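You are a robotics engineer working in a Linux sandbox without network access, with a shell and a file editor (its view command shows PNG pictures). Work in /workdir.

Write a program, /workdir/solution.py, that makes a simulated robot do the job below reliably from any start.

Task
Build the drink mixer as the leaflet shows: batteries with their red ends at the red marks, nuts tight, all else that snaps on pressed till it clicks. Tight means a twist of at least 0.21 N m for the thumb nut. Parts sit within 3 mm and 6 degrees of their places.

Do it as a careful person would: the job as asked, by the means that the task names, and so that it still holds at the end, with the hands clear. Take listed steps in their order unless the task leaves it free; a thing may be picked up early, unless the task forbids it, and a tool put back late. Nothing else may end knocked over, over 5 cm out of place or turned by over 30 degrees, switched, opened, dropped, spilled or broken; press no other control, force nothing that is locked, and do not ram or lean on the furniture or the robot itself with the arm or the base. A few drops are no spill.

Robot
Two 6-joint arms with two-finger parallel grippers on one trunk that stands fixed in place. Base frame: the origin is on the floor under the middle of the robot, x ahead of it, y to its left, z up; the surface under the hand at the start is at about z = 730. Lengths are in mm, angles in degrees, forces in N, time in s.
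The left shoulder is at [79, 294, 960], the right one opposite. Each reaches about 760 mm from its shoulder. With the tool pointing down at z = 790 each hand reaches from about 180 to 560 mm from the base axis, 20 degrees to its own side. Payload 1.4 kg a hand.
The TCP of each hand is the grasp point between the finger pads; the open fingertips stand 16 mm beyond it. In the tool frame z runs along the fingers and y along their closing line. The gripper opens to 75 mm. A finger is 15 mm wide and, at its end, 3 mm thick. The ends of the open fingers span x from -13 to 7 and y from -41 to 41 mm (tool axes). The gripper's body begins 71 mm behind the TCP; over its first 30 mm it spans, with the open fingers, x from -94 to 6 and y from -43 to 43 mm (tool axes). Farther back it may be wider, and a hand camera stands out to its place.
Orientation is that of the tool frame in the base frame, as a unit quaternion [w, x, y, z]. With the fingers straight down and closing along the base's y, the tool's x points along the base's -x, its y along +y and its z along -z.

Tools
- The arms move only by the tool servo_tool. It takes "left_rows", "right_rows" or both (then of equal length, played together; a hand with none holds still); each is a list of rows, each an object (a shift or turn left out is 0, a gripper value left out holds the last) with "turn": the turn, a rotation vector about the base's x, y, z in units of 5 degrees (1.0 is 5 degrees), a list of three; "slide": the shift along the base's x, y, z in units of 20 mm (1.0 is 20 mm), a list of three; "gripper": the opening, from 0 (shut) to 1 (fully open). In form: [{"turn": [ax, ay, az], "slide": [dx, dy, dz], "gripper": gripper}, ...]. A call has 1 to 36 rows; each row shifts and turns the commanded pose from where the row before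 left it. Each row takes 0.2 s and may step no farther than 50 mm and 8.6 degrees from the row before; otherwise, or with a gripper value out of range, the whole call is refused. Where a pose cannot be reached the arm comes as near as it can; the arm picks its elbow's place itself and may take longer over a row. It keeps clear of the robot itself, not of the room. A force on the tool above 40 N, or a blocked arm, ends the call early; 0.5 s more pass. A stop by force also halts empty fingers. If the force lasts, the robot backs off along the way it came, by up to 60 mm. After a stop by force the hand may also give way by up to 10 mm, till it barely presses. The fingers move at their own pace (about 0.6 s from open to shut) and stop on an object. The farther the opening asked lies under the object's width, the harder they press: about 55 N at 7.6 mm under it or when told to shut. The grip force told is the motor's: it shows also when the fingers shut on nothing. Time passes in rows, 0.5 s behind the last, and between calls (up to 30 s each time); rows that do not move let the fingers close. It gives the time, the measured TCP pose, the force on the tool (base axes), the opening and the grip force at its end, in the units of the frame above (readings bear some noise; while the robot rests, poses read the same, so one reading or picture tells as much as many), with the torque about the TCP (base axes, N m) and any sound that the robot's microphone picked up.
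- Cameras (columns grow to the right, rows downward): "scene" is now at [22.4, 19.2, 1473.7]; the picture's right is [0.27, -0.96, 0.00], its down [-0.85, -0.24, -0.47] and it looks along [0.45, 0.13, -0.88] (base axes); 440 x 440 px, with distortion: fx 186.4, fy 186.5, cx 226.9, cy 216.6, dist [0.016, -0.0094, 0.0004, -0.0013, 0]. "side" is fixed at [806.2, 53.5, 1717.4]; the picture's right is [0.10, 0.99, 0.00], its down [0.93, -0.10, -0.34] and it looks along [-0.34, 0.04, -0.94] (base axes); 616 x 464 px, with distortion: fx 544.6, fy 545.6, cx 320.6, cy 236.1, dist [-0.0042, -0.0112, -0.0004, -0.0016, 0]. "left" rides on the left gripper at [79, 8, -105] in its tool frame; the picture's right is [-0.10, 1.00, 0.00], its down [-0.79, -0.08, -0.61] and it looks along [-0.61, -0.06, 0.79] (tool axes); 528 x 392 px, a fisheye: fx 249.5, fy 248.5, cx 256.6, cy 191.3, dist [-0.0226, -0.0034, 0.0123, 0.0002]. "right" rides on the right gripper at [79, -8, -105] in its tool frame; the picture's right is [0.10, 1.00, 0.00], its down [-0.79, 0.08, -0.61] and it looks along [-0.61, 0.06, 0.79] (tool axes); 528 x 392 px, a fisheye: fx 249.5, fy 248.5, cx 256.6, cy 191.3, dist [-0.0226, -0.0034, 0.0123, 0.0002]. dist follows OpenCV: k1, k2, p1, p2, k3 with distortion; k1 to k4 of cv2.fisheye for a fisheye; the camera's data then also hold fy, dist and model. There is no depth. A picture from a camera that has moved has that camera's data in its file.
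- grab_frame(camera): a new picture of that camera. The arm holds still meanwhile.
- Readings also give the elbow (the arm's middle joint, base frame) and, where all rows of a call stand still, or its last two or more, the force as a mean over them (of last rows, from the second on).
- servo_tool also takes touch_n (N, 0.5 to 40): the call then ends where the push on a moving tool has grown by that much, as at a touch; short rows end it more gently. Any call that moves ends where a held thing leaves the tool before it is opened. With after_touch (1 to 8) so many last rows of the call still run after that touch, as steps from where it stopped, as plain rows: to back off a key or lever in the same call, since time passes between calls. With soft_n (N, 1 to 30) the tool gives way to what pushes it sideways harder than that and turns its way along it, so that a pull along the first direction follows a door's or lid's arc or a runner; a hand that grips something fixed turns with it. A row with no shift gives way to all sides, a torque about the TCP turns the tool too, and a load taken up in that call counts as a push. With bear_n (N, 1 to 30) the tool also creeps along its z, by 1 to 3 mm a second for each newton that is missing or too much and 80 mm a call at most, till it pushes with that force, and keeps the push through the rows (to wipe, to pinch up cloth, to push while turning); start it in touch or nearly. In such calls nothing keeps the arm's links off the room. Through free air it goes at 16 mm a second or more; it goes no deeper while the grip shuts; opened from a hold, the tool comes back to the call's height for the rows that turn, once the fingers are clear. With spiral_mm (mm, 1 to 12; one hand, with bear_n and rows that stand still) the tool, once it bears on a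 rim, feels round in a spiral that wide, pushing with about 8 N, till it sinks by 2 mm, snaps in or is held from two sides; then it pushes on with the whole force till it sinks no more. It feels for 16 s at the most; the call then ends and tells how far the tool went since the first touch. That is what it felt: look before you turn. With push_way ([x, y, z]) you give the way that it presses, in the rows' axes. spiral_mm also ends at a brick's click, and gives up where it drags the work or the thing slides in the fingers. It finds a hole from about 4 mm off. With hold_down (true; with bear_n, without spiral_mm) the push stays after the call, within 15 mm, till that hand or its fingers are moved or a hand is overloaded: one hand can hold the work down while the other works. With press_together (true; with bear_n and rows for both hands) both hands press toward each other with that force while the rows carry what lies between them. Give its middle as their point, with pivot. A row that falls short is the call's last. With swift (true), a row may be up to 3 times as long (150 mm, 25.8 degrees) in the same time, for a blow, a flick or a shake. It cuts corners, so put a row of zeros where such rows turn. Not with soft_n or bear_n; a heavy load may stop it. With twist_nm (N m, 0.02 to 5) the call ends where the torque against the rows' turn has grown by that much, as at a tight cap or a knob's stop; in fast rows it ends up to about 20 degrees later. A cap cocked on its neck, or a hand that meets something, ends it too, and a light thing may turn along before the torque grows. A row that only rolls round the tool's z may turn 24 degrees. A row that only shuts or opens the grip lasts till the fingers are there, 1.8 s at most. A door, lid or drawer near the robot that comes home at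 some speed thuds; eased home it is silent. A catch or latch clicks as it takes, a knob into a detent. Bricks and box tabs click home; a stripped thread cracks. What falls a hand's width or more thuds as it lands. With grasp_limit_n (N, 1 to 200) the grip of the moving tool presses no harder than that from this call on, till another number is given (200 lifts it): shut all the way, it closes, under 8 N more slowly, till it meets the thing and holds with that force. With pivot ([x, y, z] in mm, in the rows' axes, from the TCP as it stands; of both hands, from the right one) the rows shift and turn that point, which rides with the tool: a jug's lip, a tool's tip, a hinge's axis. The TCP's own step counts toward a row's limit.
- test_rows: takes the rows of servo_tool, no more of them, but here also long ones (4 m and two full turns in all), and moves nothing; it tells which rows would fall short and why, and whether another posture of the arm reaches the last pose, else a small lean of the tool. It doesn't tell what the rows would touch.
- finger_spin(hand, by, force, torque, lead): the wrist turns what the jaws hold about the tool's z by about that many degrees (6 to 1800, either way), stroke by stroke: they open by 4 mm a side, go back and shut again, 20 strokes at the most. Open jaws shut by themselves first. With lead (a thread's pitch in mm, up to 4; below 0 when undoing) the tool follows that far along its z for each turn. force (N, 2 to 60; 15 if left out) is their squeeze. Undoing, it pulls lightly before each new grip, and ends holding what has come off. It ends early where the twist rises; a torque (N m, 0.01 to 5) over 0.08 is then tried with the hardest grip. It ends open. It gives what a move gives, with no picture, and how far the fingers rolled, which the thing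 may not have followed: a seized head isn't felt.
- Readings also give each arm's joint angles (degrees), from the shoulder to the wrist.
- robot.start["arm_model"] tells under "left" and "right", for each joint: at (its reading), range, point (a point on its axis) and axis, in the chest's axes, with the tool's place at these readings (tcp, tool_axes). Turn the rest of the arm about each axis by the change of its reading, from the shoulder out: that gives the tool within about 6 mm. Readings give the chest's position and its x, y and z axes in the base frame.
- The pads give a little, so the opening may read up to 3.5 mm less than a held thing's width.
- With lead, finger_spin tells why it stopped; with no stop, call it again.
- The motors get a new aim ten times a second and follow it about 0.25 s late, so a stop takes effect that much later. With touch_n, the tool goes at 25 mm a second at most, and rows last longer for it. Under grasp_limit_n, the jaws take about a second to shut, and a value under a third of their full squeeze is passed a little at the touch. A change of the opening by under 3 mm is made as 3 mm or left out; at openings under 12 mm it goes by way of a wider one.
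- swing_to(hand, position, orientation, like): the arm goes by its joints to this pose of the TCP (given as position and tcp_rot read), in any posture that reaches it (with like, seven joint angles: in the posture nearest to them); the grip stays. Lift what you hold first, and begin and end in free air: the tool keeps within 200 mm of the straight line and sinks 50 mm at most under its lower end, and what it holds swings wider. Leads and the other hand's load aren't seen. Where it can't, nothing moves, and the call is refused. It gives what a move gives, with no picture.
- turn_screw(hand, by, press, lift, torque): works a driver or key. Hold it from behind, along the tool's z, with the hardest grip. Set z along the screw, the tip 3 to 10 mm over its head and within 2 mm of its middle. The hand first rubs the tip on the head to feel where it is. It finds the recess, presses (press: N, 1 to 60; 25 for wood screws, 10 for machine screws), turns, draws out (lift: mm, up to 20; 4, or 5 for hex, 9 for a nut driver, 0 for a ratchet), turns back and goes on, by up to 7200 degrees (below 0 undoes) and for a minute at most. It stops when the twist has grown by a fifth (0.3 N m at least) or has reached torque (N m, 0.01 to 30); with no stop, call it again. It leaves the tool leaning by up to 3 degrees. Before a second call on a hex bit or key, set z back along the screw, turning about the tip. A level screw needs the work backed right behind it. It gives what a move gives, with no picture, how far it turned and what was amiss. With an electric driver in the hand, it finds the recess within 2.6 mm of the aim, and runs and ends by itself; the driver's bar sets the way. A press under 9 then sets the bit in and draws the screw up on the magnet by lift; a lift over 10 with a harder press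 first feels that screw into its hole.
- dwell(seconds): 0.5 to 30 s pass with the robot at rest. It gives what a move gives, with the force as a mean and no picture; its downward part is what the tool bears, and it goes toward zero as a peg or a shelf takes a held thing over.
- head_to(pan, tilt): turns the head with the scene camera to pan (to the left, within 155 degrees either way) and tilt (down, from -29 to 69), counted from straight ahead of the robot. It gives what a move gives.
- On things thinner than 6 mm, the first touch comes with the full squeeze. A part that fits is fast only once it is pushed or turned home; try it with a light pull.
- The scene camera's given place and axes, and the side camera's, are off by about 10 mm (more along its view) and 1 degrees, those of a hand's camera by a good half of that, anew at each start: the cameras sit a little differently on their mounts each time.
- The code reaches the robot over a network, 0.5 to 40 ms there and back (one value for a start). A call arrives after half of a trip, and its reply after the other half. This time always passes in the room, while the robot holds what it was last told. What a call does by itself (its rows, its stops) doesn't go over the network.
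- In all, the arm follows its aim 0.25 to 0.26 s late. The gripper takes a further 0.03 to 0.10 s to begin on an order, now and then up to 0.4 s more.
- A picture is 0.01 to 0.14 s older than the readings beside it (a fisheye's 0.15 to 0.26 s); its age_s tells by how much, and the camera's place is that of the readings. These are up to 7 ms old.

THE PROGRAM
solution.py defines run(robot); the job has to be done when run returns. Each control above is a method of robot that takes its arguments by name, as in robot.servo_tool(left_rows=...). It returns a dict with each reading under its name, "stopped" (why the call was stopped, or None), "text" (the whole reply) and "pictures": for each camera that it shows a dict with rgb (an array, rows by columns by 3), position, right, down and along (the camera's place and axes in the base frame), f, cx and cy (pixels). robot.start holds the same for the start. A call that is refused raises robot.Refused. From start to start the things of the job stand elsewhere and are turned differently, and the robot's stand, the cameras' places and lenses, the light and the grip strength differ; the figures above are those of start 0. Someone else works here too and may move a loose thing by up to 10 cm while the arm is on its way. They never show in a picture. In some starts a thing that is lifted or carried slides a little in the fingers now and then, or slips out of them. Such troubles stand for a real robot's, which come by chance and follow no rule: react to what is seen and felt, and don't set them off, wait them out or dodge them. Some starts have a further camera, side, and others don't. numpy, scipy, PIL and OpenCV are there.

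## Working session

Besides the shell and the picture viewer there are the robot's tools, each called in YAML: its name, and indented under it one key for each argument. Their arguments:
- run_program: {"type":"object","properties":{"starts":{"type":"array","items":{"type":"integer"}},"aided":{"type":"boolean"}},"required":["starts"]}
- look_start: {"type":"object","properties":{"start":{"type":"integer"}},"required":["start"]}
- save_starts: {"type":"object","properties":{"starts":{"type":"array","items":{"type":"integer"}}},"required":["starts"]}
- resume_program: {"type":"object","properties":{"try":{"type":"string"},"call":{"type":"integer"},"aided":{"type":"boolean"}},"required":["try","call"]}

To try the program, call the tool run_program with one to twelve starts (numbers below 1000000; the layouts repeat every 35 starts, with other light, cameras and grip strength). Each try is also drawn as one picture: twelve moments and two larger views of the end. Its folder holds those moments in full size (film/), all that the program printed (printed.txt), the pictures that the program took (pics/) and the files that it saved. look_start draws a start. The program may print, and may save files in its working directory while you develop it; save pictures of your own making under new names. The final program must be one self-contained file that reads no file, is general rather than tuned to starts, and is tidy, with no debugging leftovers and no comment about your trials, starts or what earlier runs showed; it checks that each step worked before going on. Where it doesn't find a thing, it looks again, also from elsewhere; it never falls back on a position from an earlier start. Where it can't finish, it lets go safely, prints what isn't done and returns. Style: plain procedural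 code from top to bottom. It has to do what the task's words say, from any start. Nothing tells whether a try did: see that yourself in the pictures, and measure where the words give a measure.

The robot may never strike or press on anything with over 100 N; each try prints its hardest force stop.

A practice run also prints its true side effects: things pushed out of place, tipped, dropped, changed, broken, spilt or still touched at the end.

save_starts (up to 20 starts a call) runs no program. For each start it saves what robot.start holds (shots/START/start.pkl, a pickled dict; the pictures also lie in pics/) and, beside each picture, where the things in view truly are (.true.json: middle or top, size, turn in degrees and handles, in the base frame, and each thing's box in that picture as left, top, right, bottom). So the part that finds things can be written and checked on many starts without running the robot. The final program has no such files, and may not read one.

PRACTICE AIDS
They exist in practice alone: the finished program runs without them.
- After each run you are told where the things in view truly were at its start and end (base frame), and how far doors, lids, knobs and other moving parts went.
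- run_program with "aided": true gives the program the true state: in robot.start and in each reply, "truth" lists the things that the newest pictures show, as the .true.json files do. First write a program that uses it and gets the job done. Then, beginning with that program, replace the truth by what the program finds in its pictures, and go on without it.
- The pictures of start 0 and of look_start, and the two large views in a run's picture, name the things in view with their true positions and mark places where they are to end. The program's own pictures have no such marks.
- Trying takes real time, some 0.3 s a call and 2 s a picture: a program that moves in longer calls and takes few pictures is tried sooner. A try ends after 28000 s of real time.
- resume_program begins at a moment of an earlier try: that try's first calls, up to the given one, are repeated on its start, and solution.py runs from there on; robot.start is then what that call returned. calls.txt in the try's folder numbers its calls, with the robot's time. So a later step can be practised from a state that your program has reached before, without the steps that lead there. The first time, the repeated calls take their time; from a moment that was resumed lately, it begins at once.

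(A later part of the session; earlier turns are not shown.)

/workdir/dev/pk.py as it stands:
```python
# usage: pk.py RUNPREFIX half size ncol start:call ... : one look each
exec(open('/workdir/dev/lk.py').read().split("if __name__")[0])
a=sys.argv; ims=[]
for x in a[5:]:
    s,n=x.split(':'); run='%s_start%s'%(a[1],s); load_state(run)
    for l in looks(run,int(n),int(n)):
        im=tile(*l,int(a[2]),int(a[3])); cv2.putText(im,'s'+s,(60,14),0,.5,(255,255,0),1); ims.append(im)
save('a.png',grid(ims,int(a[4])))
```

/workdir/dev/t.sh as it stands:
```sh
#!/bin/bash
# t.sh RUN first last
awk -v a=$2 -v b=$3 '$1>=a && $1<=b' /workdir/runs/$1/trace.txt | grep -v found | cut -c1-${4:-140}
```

```bash
cd /workdir; grep -n "TROUBLE\|^[0-9]* END" runs/037_start149/trace.txt; grep -n "CK" runs/037_start149/trace.txt | head -3
```

```text
39:119 TROUBLE the battery is not where it was @ fit_next pick grasp refit
106:330 TROUBLE the battery is not where it was @ fit_next move_away rake refit
129:415 TROUBLE the battery is not where it was @ fit_next move_away relocate pick grasp refit
461:1639 END 2555s cpu 200s
15:54 CK 304s cpu 46s
17:54 CK 313s cpu 47s
36:111 CK 843s cpu 75s
```

```bash
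cd /workdir && rm -rf runs/037_start1{40,43,44,46,52,53,56,59,61,62,67}/.link; cat src/42_find.py; cat dev/stock.py; grep -n '"colour"\|"field"\|"depth"' src/*.py | grep -v 42_find | cut -c1-170
```

```text
# ---------------------------------------------------------------- finding the parts
# A paint is a range of log(red / green), log(blue / green) and log(green), all zero for the table.

PAINTS = {"red": ((0.5, -0.4, -4), (4, 0.7, 2)), "teal": ((-4, 0.03, -2), (-0.25, 0.62, 2)), "blue": ((-4, 0.6, -2.5), (0, 4, 2)),
          "brass": ((-0.05, -4, -2), (0.5, -0.33, 2)), "dark": ((-0.35, -0.1, -4), (0.3, 0.7, -0.95)),
          "pale": ((-0.25, 0.1, -0.55), (0.06, 0.55, 2)), "grey": ((-0.3, 0.14, -1.3), (0.08, 0.65, 2))}
AREA = ((160, 860), (-620, 620))
OBLONG = ("base", "tray", "cover", "bridge")
LYING = rot([0, 90, 0])
RESTS = {kind: [pose()] for kind in SHAPES}
RESTS["battery"] = [pose([0, 0, 7.3], LYING)]
RESTS["sleeve"] = [pose([0, 0, 8]), pose([-57, 0, 9], LYING)]
RESTS["whisk"] = [pose(), pose([-56, 0, 10.5], rot([0, 87.6, 0]))]
RESTS["beaker"] = [pose(), pose([-45, 0, 26.8], rot([0, 88.7, 0]))]
RESTS["motor"] = [pose(), pose([-20, 0, 20], LYING)]
RESTS["cap"] = [pose(), pose([-18, 0, 24.4], LYING)]
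RESTS["knob"] = [pose(), pose([-8, 0, 10.6], LYING)]
COUNTS = {"base": 1, "tray": 1, "cover": 1, "bridge": 1, "beaker": 1, "sleeve": 2, "cap": 1, "motor": 1, "dish": 1, "whisk": 1,
          "battery": 4, "nut": 2, "knob": 1, "ring": 2}


def lattice(xs, ys, zs):
    return np.array([(x, y, z) for x in xs for y in ys for z in zs], float)


def outline(x, y, z):
    return np.vstack([lattice(np.linspace(-x, x, 5), (-y, y), [z]), lattice((-x, x), np.linspace(-y, y, 5), [z])])


def spot(paint, z, inner, outer):
    return [(paint, 1, np.vstack([circle(inner, z, 8), circle(inner * 0.6, z, 4)])), (paint, -1, circle(outer, z, 12))]


def roller(paint, radius, length):
    along = np.linspace(0.15, 0.85, 4) * length
    beside = np.r_[lattice([0], (-radius - 9, radius + 9), along), lattice([0], (-radius / 2, radius / 2), (-9, length + 9))]
    return [(paint, 1, lattice([-0.8 * radius], (-radius / 3, radius / 3), along)), (paint, -1, beside)]


# Points of each part that show a paint, and points beside it that do not, each group with its weight.
PROBES = {
    "base": [("pale", 0.6, lattice((-40, 20, 80, 122), (-64, -25, 25, 64), [24])), ("dark", 0.6, outline(28, 57, 36) - [86, 0, 0]),
             ("teal", 0.6, outline(28, 57, 42) - [86, 0, 0]), ("pale", -0.6, outline(142, 84, 24)), ("dark", -0.6, outline(42, 71, 36) - [86, 0, 0])],
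    "battery": [("teal", 0.65, lattice([0], [0], (-17, -10, -3, 4))), ("red", 0.6, lattice([0], [0], (15, 18))),
                ("teal", -0.6, lattice([0], (-12, 12), (-15, 0))), ("red", -0.6, lattice([0], (-12, 12), [16]))],
    "knob": spot("red", 12, 6, 17),
    "cover": [("teal", 1, outline(27, 56, 6)), ("teal", -1, outline(38, 67, 6))],
    "tray": [("grey", 1, outline(56, 24, 4)), ("grey", -1, outline(70, 38, 4))],
    "dish": spot("grey", 6, 24, 37),
    "beaker": spot("dark", 90, 18, 36),
    "sleeve": [("dark", 1, lattice([0], [0], range(15, 112, 16))), ("dark", -1, np.vstack([circle(20, z, 6) for z in (70, 105)]))],
    "bridge": [("pale", 1, outline(63, 17, 12)), ("pale", -0.8, outline(74, 28, 12)), ("pale", -0.3, circle(5, 12, 3))],
    "ring": spot("blue", 6, 8, 17),
    "nut": spot("brass", 12, 10, 20),
    "whisk": [("grey", 0.8, circle(7, 105, 6)), ("grey", -1, circle(25, 105, 8)), ("grey", 0.4, circle(4, 5, 3)), ("grey", -0.4, circle(21, 5, 8))],
    "motor": spot("grey", 40, 15, 27),
    "cap": spot("red", 30, 19, 32),
}
PROBES_LYING = {
    "sleeve": [("dark", 1, lattice([0], [0], range(8, 112, 16))), ("dark", -1, np.r_[lattice([0], (-18, 18), (20, 57, 94)), [[0, 0, -12], [0, 0, 125]]])],
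    "whisk": [("grey", 0.6, lattice([0], (-6, 6), (95, 105))), ("grey", 0.3, lattice([0], [0], (4, 25, 45, 65))),
              ("grey", -1, np.r_[lattice([0], (-11, 11), (25, 65)), lattice([0], (-23, 23), [100]), [[0, 0, 122]]])],
    "beaker": roller("grey", 27, 90),
    "motor": roller("grey", 20, 40),
    "cap": roller("red", 24, 36),
    "knob": roller("red", 10, 17),
}


def probes(kind, T):
    """The paints, weights and points by which a part at this pose is known."""
    if abs(T[2, 2]) > 0.7:
        return [(paint, weight, apply(T, points)) for paint, weight, points in PROBES[kind]]
    across = unit(np.cross(UP, T[:3, 2]))
    T = pose(T[:3, 3], np.c_[np.cross(across, T[:3, 2]), across, T[:3, 2]])
    return [(paint, weight, apply(T, points)) for paint, weight, points in PROBES_LYING.get(kind, PROBES[kind])]


def tones(view):
    red, green, blue = np.moveaxis(np.log(cv2.GaussianBlur(view["colour"], (0, 0), 0.6) + 0.03), -1, 0)
    return np.dstack([red - green, blue - green, green])


def is_wood(view):
    redness, blueness, brightness = np.moveaxis(tones(view), -1, 0)
    return (redness > -0.09) & (redness < 0.08) & (blueness > -0.2) & (blueness < 0.11) & (brightness > -1.1)


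def painted(view, paint):
    """How well each pixel matches a paint, and whether it shows the room at all."""
    if paint not in view:
        low, high = np.array(PAINTS[paint], np.float32)
        inside = np.minimum(tones(view) - low, high - tones(view)) / np.float32([0.15, 0.1, 0.4])
        shown = view["field"] * view["clear"]
        view[paint] = (255 * np.dstack([np.clip(inside.min(2) + 0.5, 0, 1) * shown, shown])).astype(np.uint8)
    return view[paint]


def add_depth(views, things):
    """Enters in each picture how far off, pixel by pixel, these things hide what lies behind them."""
    for view in views:
        depth = np.full(view["field"].shape, np.inf, np.float32)
        for thing in things:
            points = apply(thing["T"], SKINS[thing["kind"]])
            pixels = np.round(project(view, points)).astype(int).clip(0, np.array(depth.shape[::-1]) - 1)
            np.minimum.at(depth, (pixels[:, 1], pixels[:, 0]), norm(points - view["T"][:3, 3]).astype(np.float32))
        view["depth"] = np.minimum(view.get("depth", np.inf), cv2.erode(depth, np.ones((3, 3))))


def laid_out(view, image, x, y, z):
    """An image of this picture laid onto a level grid, and how far each point of the grid is from the camera."""
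    eye = view["T"][:3, 3]
    away = np.sqrt(((x - eye[0]) ** 2 + (z - eye[2]) ** 2).astype(np.float32)[:, None] + ((y - eye[1]) ** 2).astype(np.float32))
    return cv2.remap(image, plane_pixels(view, x, y, z), None, cv2.INTER_NEAREST if image.ndim == 2 else cv2.INTER_LINEAR), away


def paint_layer(paint, views, x, y, z):
    """The share of the pictures that show this paint, at each point of a level grid."""
    total = np.zeros((len(x), len(y), 2), np.float32)
    for view in views:
        depth, away = laid_out(view, view["depth"], x, y, z)
        total += laid_out(view, painted(view, paint), x, y, z)[0] * (away < depth + 6)[..., None]
    return total[..., 0] / (total[..., 1] + 30 + 8 * len(views))


def likely_places(kind, rest, views, area, count):
    """The poses in this area at which a part's probes meet their paints best."""
    x, y = (low - 150 + 2.0 * np.arange(4 * int((high - low + 300) / 8)) for low, high in area)
    yaws = [0] if kind not in OBLONG and tilt_of(rest) < 1 else range(0, 360, 4 if kind == "base" else 6)
    best, best_yaw, layers = np.full((len(x) - 150, len(y) - 150), -9, np.float32), np.zeros((len(x) - 150, len(y) - 150)), {}
    for yaw in yaws:
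        score = np.zeros_like(best)
        for paint, weight, points in probes(kind, yawed(yaw) @ rest):
            for i, j, level in np.round(points / [2, 2, 6]).astype(int).clip([-75, -75, 0], 74):
                if (paint, level) not in layers:
                    layers[paint, level] = paint_layer(paint, views, x, y, TABLE + 6 * level)
                score += np.float32(weight / len(points)) * layers[paint, level][75 + i:i - 75, 75 + j:j - 75]
        best_yaw[score > best] = yaw
        best = np.maximum(best, score)
    best = cv2.GaussianBlur(best, (0, 0), 0.7)
    i, j = np.nonzero((best == ndimage.maximum_filter(best, 15)) & (best > 0.12))
    return [yawed(best_yaw[i[k], j[k]], [x[75 + i[k]], y[75 + j[k]], TABLE]) @ rest for k in np.argsort(-best[i, j])[:count]]


def open_to(view, points, others):
    eye = view["T"][:3, 3]
    free = np.ones(len(points), bool)
    for shape, place in others:
        free &= ~hides(shape, apply(inv(place), points), apply(inv(place), eye), 0)
    return free


def paint_match(kind, T, views, others):
    score = 0
    for paint, weight, points in probes(kind, T):
        total = sum(open_to(view, points, [*others, *view["hands"]]) @ sample(painted(view, paint), project(view, points)).astype(float)
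                    for view in views)
        score += weight * total[0] / (total[1] + 100)
    return score


def nearest_views(views, T, others, count):
    middle = T[None, :3, 3] + 10 * UP
    seeing = [view for view in views if sample(view["field"] * view["clear"], project(view, middle))[0] > 0.99 and open_to(view, middle, others)[0]]
    return sorted(seeing, key=lambda view: norm(view["T"][:3, 3] - middle[0]))[:count]


def shapes_near(things, place, radius=260):
    return [(SHAPES[thing["kind"]], thing["T"]) for thing in things if norm(thing["T"][:2, 3] - place[:2]) < radius]


def leeway(kind):
    """How far, in mm and degrees, a part that stands about may be from a first guess."""
    return [3, 3, 1.2, 1, 1, 6] if kind == "battery" else [3, 3, 1, 0.3, 0.3, 4]


def guesses(kind, views, known, count):
    """Likely poses of a part, batch by batch: on the table each way it can rest, then, if it may have been dropped, on the base."""
    for rest in RESTS[kind]:
        poses = likely_places(kind, rest, views, AREA, count)
        in_tray = [any(overlaps(kind, raised(T, -4), other) for other in known if other["kind"] == "tray") for T in poses]
        yield [raised(T, 4 * inside) for T, inside in zip(poses, in_tray)]
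    for rest in RESTS[kind] if kind in state.handled and known else []:
        base = known[0]["T"]
        for level in (24, 36) if kind == "battery" else (24,):
            poses = likely_places(kind, raised(rest, level), views, base[:2, 3, None] + [-150, 150], count)
            yield [T for T in poses if (np.abs(apply(inv(base) @ T, MIDDLES[kind])[:2]) < [130, 72]).all()]


def judged(kind, T, views, known):
    """A guess fitted to the pictures, with a score from 0 to 1."""
    middle = apply(T, MIDDLES[kind])
    others = shapes_near(known, middle)
    seeing = nearest_views(views, pose(middle), others, 8) or nearest_views(views, pose(middle), [], 8)
    others += [(SHAPES[part["kind"]], T @ part["seat"]) for part in mounted() if kind == "base"]
    if not seeing:
        return {"kind": kind, "T": T, "score": 0}
    T = slide_onto(SHAPES[kind], T, seeing[:4], 4, others)
    T, match = fit(SHAPES[kind], T, seeing, leeway(kind), others, pose(apply(T, MIDDLES[kind])))
    return {"kind": kind, "T": T, "score": match * np.clip(paint_match(kind, T, seeing, others) / 0.7, 0, 1)}


def search(kind, views, known, wanted, earlier, seats):
    """Candidates for a kind of part, best first; those near where such a part was before count a little more."""
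    found = []
    for batch in itertools.chain([earlier + seats], guesses(kind, views, known, wanted + 7)):
        for T in batch:
            if any(T is seat for seat in seats) or not any(overlaps(kind, T, other) for other in known):
                found.append(judged(kind, T, views, known))
                found[-1]["score"] += 0.07 * any(norm(T[:2, 3] - before[:2, 3]) < 130 for before in earlier)
        found.sort(key=lambda thing: -thing["score"])
        found = [thing for n, thing in enumerate(found) if not any(overlaps(kind, thing["T"], other) for other in found[:n])]
        if sum(thing["score"] > 0.45 for thing in found) >= wanted:
            break
    return found


def overlaps(kind, T, other):
    """Whether a part at this pose would stand inside another."""
    middle = apply(inv(other["T"]) @ T, MIDDLES[kind])
    solid = [dict(piece, bore=0) for piece in SHAPES[other["kind"]]]
    return hides(solid, middle[None], middle + 0.5, 4)[0]
exec(open('/workdir/dev/sc.py').read().split("if __name__=='__main__':\n    for s")[0])
def report(s):
    L=layout(s); mid=lambda t:apply(t['T'],MIDDLES[t['kind']])
    A=L[[t['kind'] for t in L].index('base')]['T']@inv(the_base()['T']); miss=[];used=[];e=0
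    for t in L:
        c=[(norm(apply(A,mid(o))[:2]-mid(t)[:2]),o) for o in state.things if o['kind']==t['kind']]
        if c and min(c,key=lambda x:x[0])[0]<20: d,o=min(c,key=lambda x:x[0]); used.append(o); e=max(e,d)
        else: miss.append((t['kind'],mid(t).round()[:2].tolist()))
    false=[(o['kind'],apply(A,mid(o)).round()[:2].tolist(),round(float(o['score']),2)) for o in state.things if o['kind'] in COL and not any(o is p for p in used)]
    none=[k for k in('knob','motor','cap','tray') if not any(o['kind']==k for o in state.things)]
    low=[(o['kind'],round(float(o['score']),2)) for o in state.things if o['score']<.4]
    print(s,'e%.0f'%e,*(['MISS',miss,none] if miss or none else []),*(['FALSE',false] if false else []),low or '',flush=True)
trace=print if os.environ.get('V') else lambda *a:0
for s in map(int,sys.argv[1:]):
    load_survey(s); state.things=[]; take_stock(survey_views(s)); report(s); pickle.dump((state.things,state.clutter,state.bare),open('/tmp/stock%d.pkl'%s,'wb'))
src/40_fit.py:10:    keep = sample(view["field"], project(view, points)) > 0.99
src/40_fit.py:41:            strength = contrast(sample(view["colour"], pixels + across) - sample(view["colour"], pixels - across))
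src/40_fit.py:51:    profile = sum(sample(view["colour"], pixels + aside * along[:, None]) for aside in (-1, 0, 1)) / 3
src/45_robot.py:122:    view["colour"] = view["rgb"].astype(np.float32) / state.wood[view["hand"]]
src/45_robot.py:123:    view["field"] = np.zeros((height, width), np.float32)
src/45_robot.py:124:    view["field"][3:-3, 3:-3] = np.hypot(*np.ogrid[3 - height // 2:height // 2 - 3, 3 - width // 2:width // 2 - 3]) < 250
src/60_paths.py:42:        sight = np.where(np.isfinite(view["depth"]), view["depth"] + 4, np.where(wood, 1e4, -1))
src/60_paths.py:43:        sights.append(sight.astype(np.float32) * view["field"] * view["clear"])
```

```bash
cd /workdir && cat src/00_head.py
dev/t.sh 037_start149 54 420 150 | grep -v "touch\|in hand\|  base" | head -90
```

```text
"""Builds the drink mixer as its leaflet shows."""
import itertools
import math
from types import SimpleNamespace

import cv2
import numpy as np
from scipy import ndimage, sparse
from scipy.spatial import ConvexHull
from scipy.spatial.transform import Rotation


54 CK 304s cpu 46s
54 BASE [ 476.7 -103.9] -82 strain 30 cost 30 False
54 CK 313s cpu 47s
54 JOB battery [258.5  -8.7] [-86. -42.] ('right', 15) tilt 0 0 0 merit 44
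58   fit battery [ 0.4  1.2 -0.7] [0.5 0.4 0. ] m 0.63 c 1.02
63   fit battery [ 0.1 -0.2 -0.5] [0.2 0.2 0. ] m 0.62 c 1.04
70   fit battery [-0.   0.2  0.6] [0.2 0.1 0.3] m 0.59 c 0.85
71   shut battery [-0.2 -0.4  0.2] [ 0.3  0.2 -0.2] w 12.8
106   down 5.7 [2.5 0.5 5.7] [-0.1 -0.3 -0. ] F[1.8 1.6 3.5]
107    ! heard: snap
107   press 9 [422.9 -31.1 771.1] [-1.5, -0.4, 7.4]
111   SITS battery [-0.  -0.1  0.1] [-0.   0.3  1.6] m 0.46 0.53 c 1.02
111 CK 843s cpu 75s
111 JOB battery [571.5  92. ] [-86.  14.] ('left', 6) tilt 22 0 0 merit 43
119   fit battery [-3.3 -5.8 -0.1] [-0.  -0.  -0.6] m 0.05 c 0.00
119 TROUBLE the battery is not where it was @ fit_next pick grasp refit
170 CK 909s cpu 91s
170 JOB battery [587.   13.6] [-86.  14.] ('left', 7) tilt 32 0 0 merit 39
175   fit battery [ 0.8  1.  -0. ] [-0.  -0.1 -0.1] m 0.55 c 0.57
179   fit battery [-0.5 -0.1  0.4] [-0.  -0.1  0.2] m 0.51 c 0.38
182   fit battery [ 0.1 -0.1 -0.1] [-0.  -0.1  0.1] m 0.51 c 0.05
183   shut battery [-0.9  0.3 -0.5] [ 0.  -0.2  0.1] w 12.6
209   down 5.2 [1.4 0.5 5.3] [-0.  -0.5 -0. ] F[-0.6  0.7  2.6]
210    ! heard: snap
210   press 9 [478.2 -10.  770.5] [-0.8, 0.9, 6.4]
215   SITS battery [ 0.2 -0.1  0.3] [-0.  -0.2 -0.4] m 0.63 0.61 c 0.50
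215 CK 950s cpu 94s
215 MOVE battery [344.9 120. ] to [300.  70.] ('left', 38) tilt 0 ease 39
221   fit battery [ 0.  -0.8  0. ] [-0.2  0.   0.2] m 0.69 c 1.09
226   fit battery [-0.1  0.5  0.5] [ 0.2 -0.   0. ] m 0.53 c 1.09
230   fit battery [-0.   0.3  0.3] [ 0.1 -0.   0.1] m 0.51 c 1.09
231   shut battery [-0.3  0.6 -1.3] [-0.2 -0.1  0.1] w 49.1
250   fit battery [-0.7 -0.1  0.5] [-0.2  0.2  0.3] m 0.59 c 1.09
250 CK 976s cpu 97s
250 JOB battery [298.8  69.4] [-86. -14.] ('left', 7) tilt 32 0 0 merit 38
255   fit battery [-1.   0.9 -0.2] [ 0.1 -0.1 -0.2] m 0.53 c 0.53
259   fit battery [ 0.1 -0.1  0.1] [ 0.  -0.   0.2] m 0.45 c 0.36
263   fit battery [-0.1  0.   0. ] [-0.  0.  0.] m 0.42 c 0.03
264   shut battery [-0.3  0.3 -0.4] [-0.2  0.  -0.1] w 12.6
297   down 3.4 [0.8 0.6 3.5] [ 0.2 -0.3  0. ] F[-1.6  2.4  4.2]
298    ! heard: snap
298   press 9 [450.7 -15.5 771.6] [-0.2, 0.7, 7.2]
303   SITS battery [ 0.3 -0.3  0.3] [-0.  -0.3 -0.4] m 0.59 0.58 c 0.55
303 CK 1022s cpu 99s
303 RAKE battery [425.7  36.5] left tilt 52 [-32.4  23.4   0. ] ease 57
310   fit battery [-1.1  1.5  0.4] [-0.1  0.2 -0.1] m 0.58 c 0.90
328    ! stopped in row 3 (left hand): the force on the tool passed its limit at 40 N (the readings are from after the stop); the commanded pose is no
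328   raked [-33.5  25.  -15.9] [ 1.7  5.4 -0.5] [-0.4, 0.7, 0.5]
330   fit battery [ 5.6 -0.1  0. ] [ 0.1 -0.1  0.1] m 0.23 c -0.14
330 TROUBLE the battery is not where it was @ fit_next move_away rake refit
385 CK 1107s cpu 114s
385 RAKE battery [424.8  36.7] left tilt 52 [-32.4  23.4   0. ] ease 58
390   fit battery [-0.9 -0.9  0.6] [-0.1  0.2 -0.8] m 0.58 c 0.84
404   raked [-27.4  20.    0. ] [-0.6 -1.  -0.1] [1.5, -1.2, 1.5]
408   fit battery [-6.4 -7.2  0.2] [-0.   0.   2.4] m 0.39 c -0.27
408 CK 1128s cpu 117s
408 MOVE battery [397.8  35.2] to [300.  70.] ('right', 37) tilt 10 ease 30
415   fit battery [ 1.1  5.5 -0.1] [-0.   0.   0.5] m 0.17 c -0.27
415 TROUBLE the battery is not where it was @ fit_next move_away relocate pick grasp refit
```

View /workdir/runs/037_start149/film.png

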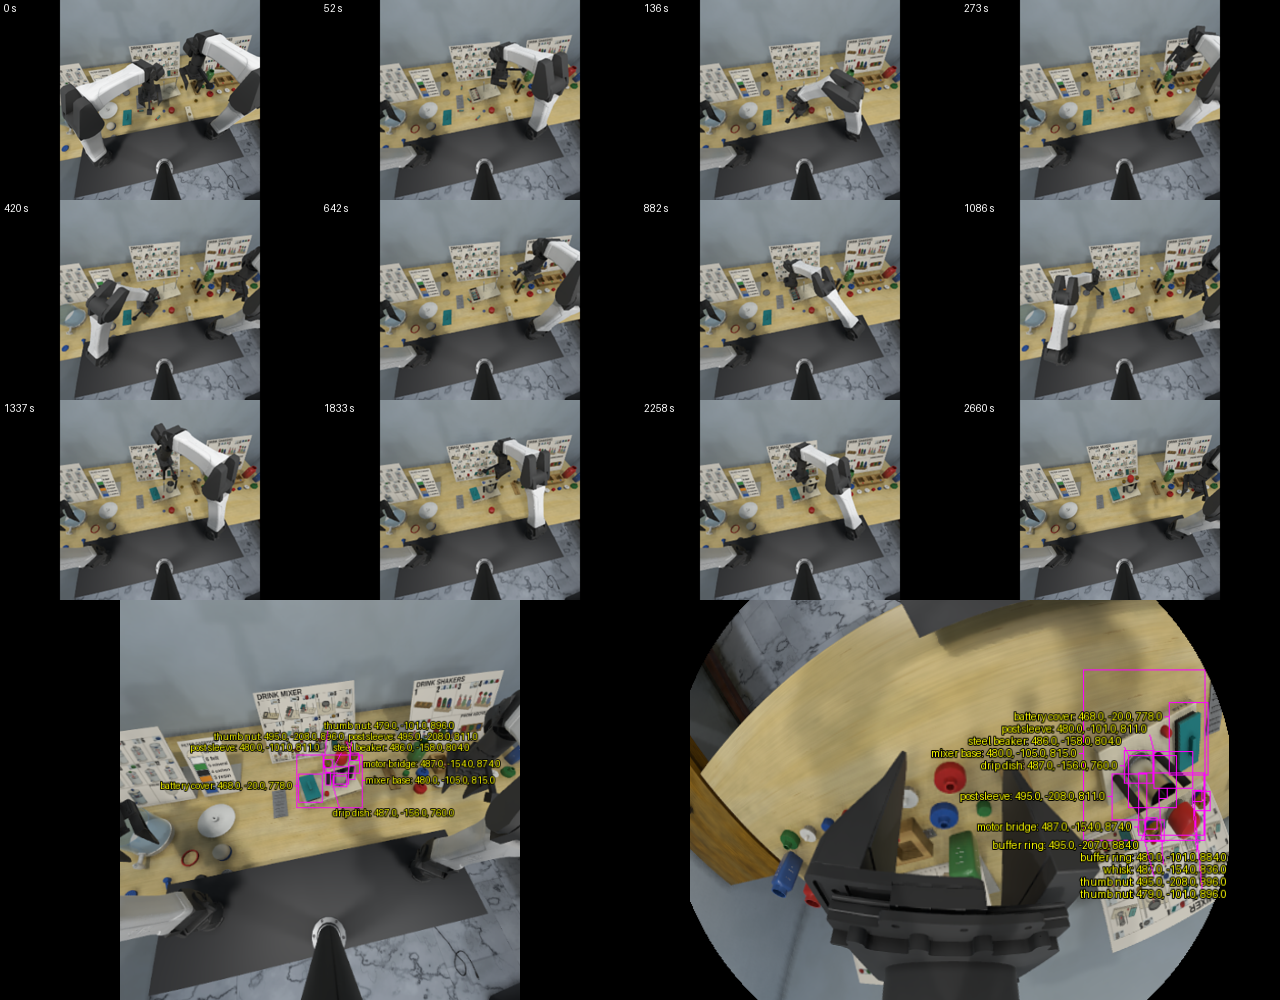

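```bash
cd /workdir && grep -h "SITS beaker\|SITS dish" runs/03[57]*/trace.txt | cut -c1-100; n=$(grep -n "JOB dish" runs/037_start149/trace.txt | head -1 | cut -d: -f1); sed -n "$n,+42p" runs/037_start149/trace.txt | cut -c1-140; grep -n '"dish"\|"beaker"\|"base"' -A2 src/20_shapes.py | cut -c1-220
```

```text
965   SITS dish [0.7 1.1 1. ] [ 0.3 -0.1  0. ] m 0.44 0.41 c 0.02
1021   SITS beaker [-0.3 -3.3  0.3] [ 0.8  0.9 -0. ] m 0.19 0.24 c -0.01
626   SITS dish [0.1 1.5 0.7] [ 0.2  0.1 -0. ] m 0.42 0.40 c 0.21
672   SITS beaker [ 1.5 -0.5  1.4] [ 0.1 -0.1  0. ] m 0.56 0.55 c 0.73
1009   SITS dish [1.5 0.9 1.1] [ 0.5 -0.5 -0. ] m 0.39 0.32 c 0.09
598   SITS dish [0.6 1.2 1.1] [ 0.4 -0.  -0. ] m 0.39 0.37 c 0.18
651   SITS beaker [ 5.  -1.7  1.4] [-0.2 -2.   0.1] m 0.51 0.54 c 0.82
744   SITS beaker [-3.6 -0.1  2.1] [ 0.4 -0.2 -0. ] m 0.63 0.62 c 0.83
793   SITS beaker [-3.1  0.4  1.1] [-0.  -0.3 -0. ] m 0.63 0.62 c 0.61
562   SITS dish [-0.4  1.   1. ] [ 0.3 -0.3  0. ] m 0.43 0.38 c 0.16
611   SITS beaker [ 6.2 -1.2  0.4] [-0.5 -1.5  0.1] m 0.41 0.56 c 0.86
657   SITS beaker [ 3.1 -0.6  0.5] [ 1.2 -1.4  0.1] m 0.54 0.63 c 0.71
842   SITS dish [-0.6  0.2  0.9] [ 0.5 -0.5 -0. ] m 0.42 0.36 c 0.05
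892   SITS beaker [-2.9  1.5  1.5] [-0.   0.1 -0. ] m 0.55 0.64 c 0.48
940   SITS beaker [-2.6 -0.1  1.8] [-0.   0.2 -0. ] m 0.72 0.71 c 0.79
506   SITS dish [1.2 0.7 1.1] [ 0.2 -0.3  0. ] m 0.46 0.37 c 0.21
548   SITS beaker [ 5.  -0.9  1.5] [-0.  -0.9 -0. ] m 0.67 0.64 c 0.95
548   SITS dish [1.  1.4 0.8] [ 0.6 -0.2 -0. ] m 0.40 0.36 c 0.15
622   SITS beaker [0.4 0.4 1.6] [ 0.2 -0.8  0. ] m 0.54 0.54 c 0.73
711   SITS dish [0.4 0.  1. ] [ 0.5 -0.3  0. ] m 0.50 0.41 c 0.06
761   SITS beaker [ 2.5 -1.3  1.5] [-0.8 -0.5 -0. ] m 0.55 0.62 c 0.09
647 JOB dish [544.1 231.2] [50.  0.] ('left', 7) tilt 48 60 45 merit 42
652   fit dish [-0.7 -1.8  1.4] [0.1 0.  0. ] m 0.50 c 0.49
659   fit dish [-0.2 -0.2 -0.2] [ 0.3 -0.1  0. ] m 0.43 c 0.38
669   fit dish [0.  0.1 0. ] [ 0.3 -0.1 -0.1] m 0.44 c 0.42
672   shut dish [ 1.8 -0.3  0.1] [ 0.2  0.2 -0. ] w 1.1
673   in hand [-0.4 -0.5  0. ] [-0.2 -0.6  0.2] m 0.47
676   in hand [-0.2 -0.3 -0.7] [-1.2  0.5  0.1] m 0.43 0.33 0.20 0.23
680   in hand [ 0.1  0.  -0.3] [-0.5 -0.5  0. ] m 0.44 0.18 0.19 0.24
680   base [0.  1.6 0.5] [-0.  -0.1 -0.2] m 0.55
683   in hand [-0.1 -0.1  0.2] [-0.5  0.3  0. ] m 0.48 0.17 0.21 0.21
683   base [-1.  -0.8  0.3] [ 0.  -0.2  0. ] m 0.49
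694   touch (6, 0) 1.4 [6.8 6.2 5.4] [ 0.6 -0.9 -0. ] F[ 3.  -3.1  1.1]
707   touch (0, 0) -1.7 [0.1 0.5 2.4] [0.  0.1 0.1] F[ 0.2  0.6 -0.3]
707   down 2.3 [0.1 0.5 2.4] [0.  0.1 0.1] F[ 0.2  0.6 -0.3]
711   base [-0.2 -0.4  0.6] [-0.   0.3 -0.1] m 0.57
711   SITS dish [0.4 0.  1. ] [ 0.5 -0.3  0. ] m 0.50 0.41 c 0.06
711 CK 1405s cpu 149s
711 JOB beaker [685.7 215.6] [50.  0.] ('left', 14) tilt 69 0 90 merit 37
716   fit beaker [-2.9  0.4 -0.5] [-0.  -0.1  0. ] m 0.59 c 0.04
720   fit beaker [ 1.3 -0.1 -0.1] [-0.2 -0.1  0.2] m 0.47 c -0.08
727   fit beaker [-0.2 -0.4  0.1] [-0.1 -0.2  0.1] m 0.45 c -0.21
729   shut beaker [-0.1 -0.5 -1. ] [-0.  -0.  -0.2] w 57.3
730   in hand [ 1.7 -0.7  0.6] [-0.4 -1.1 -0. ] m 0.48
732   in hand [ 1.5 -0.4  0.4] [-0.2 -1.1  0. ] m 0.56 0.27 0.23 0.20
737   in hand [-0.   0.2 -0. ] [ 0.2 -0.  -0. ] m 0.64 0.32 0.29 0.28
737   base [-0.6  0.1 -0.9] [ 0.1 -0.1  0.2] m 0.67
740   in hand [-0.2 -0.1 -0.1] [-0.1  0.1 -0. ] m 0.64 0.29 0.30 0.31
740   base [0.1 0.3 0.2] [-0.  -0.2 -0.1] m 0.62
756   touch (0, 0) -4.8 [2.8 1.2 3.2] [ 0.3 -0.5 -0.2] F[ 2.5 -3.9  0. ]
756   down 3.2 [2.8 1.2 3.2] [ 0.3 -0.5 -0.2] F[ 2.5 -3.9  0. ]
761   base [-0.3 -0.5 -0.3] [ 0.1  0.  -0.1] m 0.70
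761   SITS beaker [ 2.5 -1.3  1.5] [-0.8 -0.5 -0. ] m 0.55 0.62 c 0.09
761 CK 1444s cpu 152s
761 JOB sleeve [ 421.9 -395.9] [104.   0.] ('right', 18) tilt 28 330 135 merit 45
768   fit sleeve [-0.2  0.1  0.1] [ 0.  -0.   0.1] m 0.62 c 0.61
771   fit sleeve [-0.  0.  0.] [-0. -0. -0.] m 0.58 c 0.54
777   fit sleeve [-0.2 -0.1  0.3] [-0.1 -0.1 -0. ] m 0.53 c 0.43
778   shut sleeve [-0.6  0.3 -0.5] [-0.1 -0.2 -0. ] w 16.8
779   in hand [ 1.3 -0.   0.2] [ 0.  -0.2  0. ] m 0.54
781   in hand [-0.4 -0.2  0.7] [-0.1  0.2 -0. ] m 0.58 0.52 0.48 0.34
784   in hand [ 0.1  0.  -0.4] [ 0.  -0.1 -0. ] m 0.59 0.52 0.45 0.40
784   base [ 0.7  1.1 -1.1] [ 0.2 -0.   0.3] m 0.60
786   in hand [-0.1 -0.  -0.1] [ 0.   0.1 -0. ] m 0.57 0.46 0.41 0.36
103:    "base": PLATE + WALLS + MARKS + POSTS + [drum(24, 32.7, 2.9, at=(-26, -50)), drum(24, 28, 34.5, bore=32.7, at=(50, 0))],
104-    "tray": [block((-63, 63), (-30, 30), (0, 4.5))],
105-    "peg": [drum(0, 75, 4)],
--
109:    "dish": [drum(0.8, 11.5, 30.3, bore=27.5)],
110:    "beaker": [drum(1, 89.8, 26.3, 28.3), drum(89.7, 89.8, 28.3)],
111-    "sleeve": [drum(0.5, 113, 8.7, bore=4.3)],
112-    "bridge": [block((-67.7, 67.7), (-21.8, 21.8), (0, 12.3)), drum(12.2, 12.3, 12.5),
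--
141:MIDDLES = {kind: UP * (12 if kind == "base" else (skin[:, 2].min() + skin[:, 2].max()) / 2) for kind, skin in SKINS.items()}
```

```bash
cd /workdir && awk '$1>=309 && $1<=330' runs/037_start149/servo.txt | cut -c1-170; echo; awk '$1>=394 && $1<=407' runs/037_start149/servo.txt | cut -c1-170; echo; awk '$1>=741 && $1<=760' runs/037_start149/servo.txt | cut -c1-170; python3 dev/pk.py 037 60 300 4 149:310 149:330 149:390 149:408
```

```text
309 l 28 [-14.7  44.1 -22.6] [-45.5  42.8  99.9] -> [430.7  24.6 785.6] [ 24.7  40.1   0.  130.4 -41.5  70.7  76.4] [-1.7  0.4  0.8] 0.0 512.8
311 l 4 [ -1.4   4.6 -19.1] [0.4 0.5 0.4] -> [430.2  28.3 770.2] [ 24.2  43.5   0.  130.5 -45.   70.5  76.6] [0.2 0.2 2.4] 0.0 514.6
312 l 2 [-0.4  0.7 -4.2] [0.4 0.2 0. ] -> [431.3  27.7 770. ] [ 24.2  43.8   0.  130.2 -45.4  70.4  76.4] [-0.7  0.7  2.5] 0.0 515.8
313 l 2 [-1.5  1.3 -4. ] [0.5 0.6 0.3] -> [432.3  27.1 769.8] [ 24.2  44.2   0.  130.1 -46.1  70.3  76.8] [-1.9  0.7  1. ] 0.0 516.9
314 l 2 [-2.6  1.9 -3.9] [0.9 0.6 0.1] -> [432.1  27.  769.4] [ 24.3  44.2   0.  130.1 -46.   70.4  76.7] [-1.1  0.1  3. ] 0.0 518.0
315 l 2 [-2.5  1.7 -3.5] [0.6 0.6 0.1] -> [432.   26.8 769.2] [ 24.3  44.2   0.  130.1 -46.   70.4  76.6] [-0.1 -1.   2.9] 0.0 519.1
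316 l 2 [-2.6  1.7 -3.3] [0.7 0.7 0. ] -> [431.8  26.5 769. ] [ 24.4  44.2   0.  130.2 -46.1  70.6  76.7] [-0.1  0.6  3.6] 0.0 520.2
317 l 3 [ 12.3 -10.1  21.4] [-4.  -3.5 -0.5] -> [432.1  26.2 770.3] [ 24.3  44.2   0.  130.3 -46.6  70.3  77. ] [-1.1  0.4  0.2] 0.0 521.5
318 l 2 [-2.   1.6 -4.1] [ 0.5  0.4 -0. ] -> [432.5  26.5 769.9] [ 24.3  44.3   0.  130.2 -46.6  70.3  76.8] [-1.5  0.5  1.9] 0.0 522.6
319 l 2 [-2.1  1.7 -3.9] [0.5 0.4 0.1] -> [432.6  26.7 769.8] [ 24.2  44.5   0.  130.3 -47.1  70.4  76.8] [ 1.3 -1.   2.4] 0.0 523.7
320 l 2 [-2.2  1.5 -2.5] [0.5 0.6 0. ] -> [432.2  26.3 769.6] [ 24.3  44.5   0.  130.3 -47.1  70.4  76.8] [-0.4 -0.1  2.5] 0.0 524.8
321 l 2 [ 1.1 -0.8 -2.5] [ 0.5  0.6 -0. ] -> [432.8  25.7 769.5] [ 24.4  44.5   0.  130.1 -46.7  70.5  76.8] [-2.2  1.8  3.2] 0.0 526.0
322 l 2 [ 0.3 -0.4 -2.5] [ 0.5  0.5 -0. ] -> [434.7  24.8 769.3] [ 24.3  44.5   0.  129.  -44.9  70.   76.4] [-2.2  2.1  4.4] 0.0 527.1
323 l 2 [ 0.1  0.4 -2.5] [0.4 0.3 0.3] -> [435.4  24.3 769.1] [ 24.3  44.5   0.  128.8 -44.7  70.1  76.5] [-1.9  1.6  4.8] 0.0 528.2
324 l 2 [-0.2  0.  -2.5] [0.3 0.2 0.2] -> [436.2  23.5 769. ] [ 24.4  44.7   0.  128.6 -44.9  70.4  76.6] [-1.6  1.5  5.4] 0.0 529.3
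325 l 4 [-6.6  4.7 -6.5] [ 0.7  1.9 -0.2] -> [436.9  24.2 768.8] [ 24.2  44.8   0.  128.4 -44.7  70.1  76.5] [-1.3  0.2  4.2] 0.0 530.8
326 l 8 [-32.4  23.4   0. ] [0. 0. 0.] -> [390.9  54.4 746.8] [ 23.1  43.5   0.  138.7 -48.5  70.3  74.9] [ 0.1 -0.9 -2.5] 0.0 533.1
327 l 4 [13.5 -7.   0. ] [0. 0. 0.] -> [395.3  53.1 746.4] [ 22.5  43.6   0.  136.3 -44.6  68.7  74.9] [-5.   4.5  5.4] 0.0 534.6
328 l 3 [ 9.2 -5.7  0. ] [0. 0. 0.] -> [403.5  49.2 752.1] [ 22.2  43.3   0.  134.6 -43.2  67.9  75.2] [-0.4  0.7  0.5] 0.0 536.0
329 l 5 [ 0.2  0.1 31.2] [-0. -0. -0.] -> [401.   51.1 776.4] [ 22.3  36.6   0.  135.6 -36.3  68.4  75.1] [ 1.7 -0.4 -1.4] 0.0 537.7

394 l 2 [ 0.3  0.2 -2.5] [-0.1  0.   0. ] -> [431.3  37.3 755.3] [ 37.4  44.6   0.  137.3 -54.5  80.8 -95.2] [-1.5 -0.5  1.4] 0.0 672.2
395 l 2 [ 0.3  0.3 -2.5] [-0.2 -0.   0.1] -> [432.4  36.7 754.2] [ 37.3  45.2   0.  137.  -55.   80.8 -95.2] [-0.2 -0.6  1.3] 0.0 673.3
396 l 2 [-0.6  0.5 -2.5] [-0.1  0.1 -0. ] -> [433.4  36.3 753.5] [ 37.3  45.7   0.  136.9 -55.9  80.7 -95.3] [-0.6  0.3  0.9] 0.0 674.4
397 l 2 [-1.1  1.  -2.5] [-0.   0.3  0. ] -> [433.8  35.8 753.1] [ 37.3  46.3   0.  136.9 -57.   80.7 -95.3] [0.2 0.1 1.5] 0.0 675.5
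398 l 2 [-1.3  1.5 -2.5] [0.3 0.5 0.1] -> [434.   35.8 752.9] [ 37.3  46.5   0.  136.9 -57.4  80.6 -95.3] [0.4 0.2 1.5] 0.0 676.6
399 l 2 [ 0.9 -1.1 -2.5] [0.3 0.5 0.1] -> [435.6  34.1 752. ] [ 37.3  46.9   0.  136.4 -57.4  80.5 -95.2] [0.5 0.7 2. ] 0.0 677.7
400 l 2 [ 0.3  0.1 -2.5] [0.4 0.6 0.2] -> [436.9  33.9 751.6] [ 37.2  46.8   0.  135.9 -56.5  80.6 -95.1] [-0.4  1.7  1.7] 0.0 678.8
401 l 2 [-0.1  0.1 -2.5] [0.3 0.4 0.1] -> [436.7  33.4 751.5] [ 37.3  46.8   0.  135.8 -56.4  80.7 -95.1] [-1.8  2.1  3.3] 0.0 679.9
402 l 2 [-0.2 -0.1 -2.5] [0.2 0.4 0.1] -> [438.1  32.9 749.9] [ 37.4  47.    0.  135.3 -55.9  81.1 -94.8] [-1.4  1.3  4. ] 0.0 681.0
403 l 5 [-11.4   7.  -15.2] [2.2 2.7 0.1] -> [437.5  33.  749.4] [ 37.5  47.2   0.  135.3 -56.1  81.2 -95.2] [-1.3  0.6  4.1] 0.0 682.8
404 l 8 [-32.4  23.4   0. ] [0. 0. 0.] -> [409.9  53.1 749.2] [ 37.7  46.9   0.  143.8 -65.3  81.4 -95.2] [ 1.5 -1.2  1.5] 0.0 685.0
405 l 4 [ 23.5 -17.2  28.8] [-3.9 -7.2 -0.6] -> [411.2  52.1 749.7] [ 37.8  47.5   0.  143.6 -66.3  81.7 -95.7] [-1.4  0.2  0.4] 0.0 686.6
406 l 2 [ 1.3 -1.   0.5] [ 0.  -0.8 -0.1] -> [411.7  50.2 750. ] [ 38.   47.7   0.  143.4 -66.3  81.8 -96. ] [-0.1 -0.7  1.7] 0.0 687.7
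407 l 4 [ 0.3  0.2 29.8] [-0. -0. -0.] -> [411.6  50.1 777. ] [ 38.   40.    0.  145.2 -60.4  81.8 -96. ] [ 1.  -0.4 -1.4] 0.0 689.2

741 l 2 [-0.   0.   0.3] [ 0.1 -0.4  0.3] -> [ 481.  -156.5  860.8] [ 58.7  64.4   0.   50.9  22.9 147.3  45.3] [-0.1  2.7 -0.4] 57.3 1201.4
742 l 2 [-0.4 -1.1  0.3] [-0.2 -0.1 -0.2] -> [ 481.8 -157.8  861.4] [ 58.8  64.8   0.   50.1  23.2 147.3  45.3] [-1.5  2.4  0.1] 57.3 1202.5
743 l 2 [-0.9 -0.  -0.2] [-0.1 -0.  -0.1] -> [ 480.6 -156.5  856.1] [ 58.8  64.8   0.   51.4  22.  147.6  45.2] [ 1.6 -2.5 -0.5] 57.3 1203.6
744 l 2 [-0.4 -1.5  5. ] [-0.4 -0.1 -0.3] -> [ 480.5 -157.   858.1] [ 58.9  64.3   0.   52.2  21.2 147.5  45. ] [ 0.3 -1.7 -1.5] 57.3 1204.7
745 l 2 [-0.6 -1.2  3. ] [-0.2  0.1 -0.3] -> [ 479.5 -157.3  859.6] [ 58.9  64.1   0.   52.   21.8 147.4  45. ] [-1.2  1.9 -1.9] 57.3 1205.8
746 l 2 [-0.1 -1.1  1.2] [-0.2  0.  -0.2] -> [ 480.3 -158.3  862.8] [ 58.9  64.1   0.   51.4  22.2 147.3  45. ] [ 0.5 -0.3 -1.1] 57.3 1206.9
747 l 2 [-0.6 -0.2 -1.3] [-0.   0.1 -0.1] -> [ 479.5 -158.8  862.5] [ 59.   64.1   0.   51.4  22.2 147.3  45. ] [-0.2  1.   0.1] 57.3 1208.0
748 l 2 [-0.1  0.  -2.7] [-0.   0.1 -0. ] -> [ 479.5 -159.1  861.4] [ 59.   64.1   0.   51.6  21.9 147.2  45. ] [ 1.4 -0.8 -1.1] 57.3 1209.1
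749 l 2 [-0.1  0.3 -2.5] [ 0. -0. -0.] -> [ 479.8 -159.3  861.5] [ 59.   64.1   0.   51.7  21.7 147.2  45. ] [ 0.1  0.1 -1. ] 57.3 1210.2
750 l 2 [-0.3  0.5 -2.5] [ 0.1  0.1 -0. ] -> [ 478.8 -158.5  857.5] [ 59.   64.1   0.   52.5  20.9 147.2  45.1] [ 0.4 -0.9 -0.4] 57.3 1211.2
751 l 2 [ 0.3 -0.2 -2.5] [ 0.1  0.1 -0. ] -> [ 480.3 -158.   856.6] [ 58.8  64.1   0.   52.8  20.3 146.9  44.7] [-0.6 -1.9 -2.3] 57.3 1212.3
752 l 2 [ 0.1  0.2 -2.5] [ 0.1 -0.   0.1] -> [ 479.7 -159.7  856.4] [ 58.9  64.1   0.   53.   19.8 146.9  44.7] [-0.3 -1.4  0.3] 57.3 1213.4
753 l 2 [-0.   0.9 -2.5] [0.3 0.1 0.1] -> [ 480.  -158.3  853.5] [ 58.8  64.4   0.   52.7  20.3 146.9  45. ] [ 3.3 -6.9 -1.2] 57.3 1214.5
754 l 2 [ 0.2  0.2 -2.5] [ 0.1 -0.   0.1] -> [ 479.5 -159.   852.9] [ 58.9  64.5   0.   52.7  20.2 146.9  45. ] [-0.3 -0.9  0.1] 57.3 1215.6
755 l 2 [ 0.2  0.4 -2.5] [ 0.1 -0.   0.1] -> [ 480.2 -159.1  851. ] [ 58.9  65.1   0.   52.1  20.5 147.1  45.2] [-1.5  2.3 -0.2] 57.3 1216.7
756 l 2 [-0.2  0.6 -2.5] [ 0.1  0.  -0. ] -> [ 481.  -160.3  851.4] [ 58.9  65.    0.   52.4  19.5 147.1  44.7] [ 2.5 -3.9  0. ] 57.3 1217.8
757 l 2 [ 1.4 -4.4 11.6] [-1.4 -0.4 -0.6] -> [ 479.9 -161.9  851.8] [ 59.1  64.8   0.   52.9  18.8 147.   44.6] [-2.6  4.  -1. ] 57.3 1218.9
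758 l 2 [-1.1 -1.6  0.4] [-0.3 -0.1 -0.2] -> [ 479.9 -161.5  851.8] [ 59.   64.8   0.   52.8  19.  147.   44.7] [ 0.1  0.9 -0.8] 57.3 1220.0
759 l 2 [0 0 0] [0 0 0] -> [ 480.7 -163.   854.2] [ 59.   64.8   0.   52.5  19.  147.   44.7] [ 0.5 -1.3 -0.4] 65.3 1221.3
760 l 5 [ 0.2  0.5 30. ] [ 0. -0. -0.] -> [ 482.2 -163.8  884.4] [ 59.   62.9   0.   49.4  23.4 147.   44.6] [-0.2  0.  -0.9] 65.3 1223.0
```

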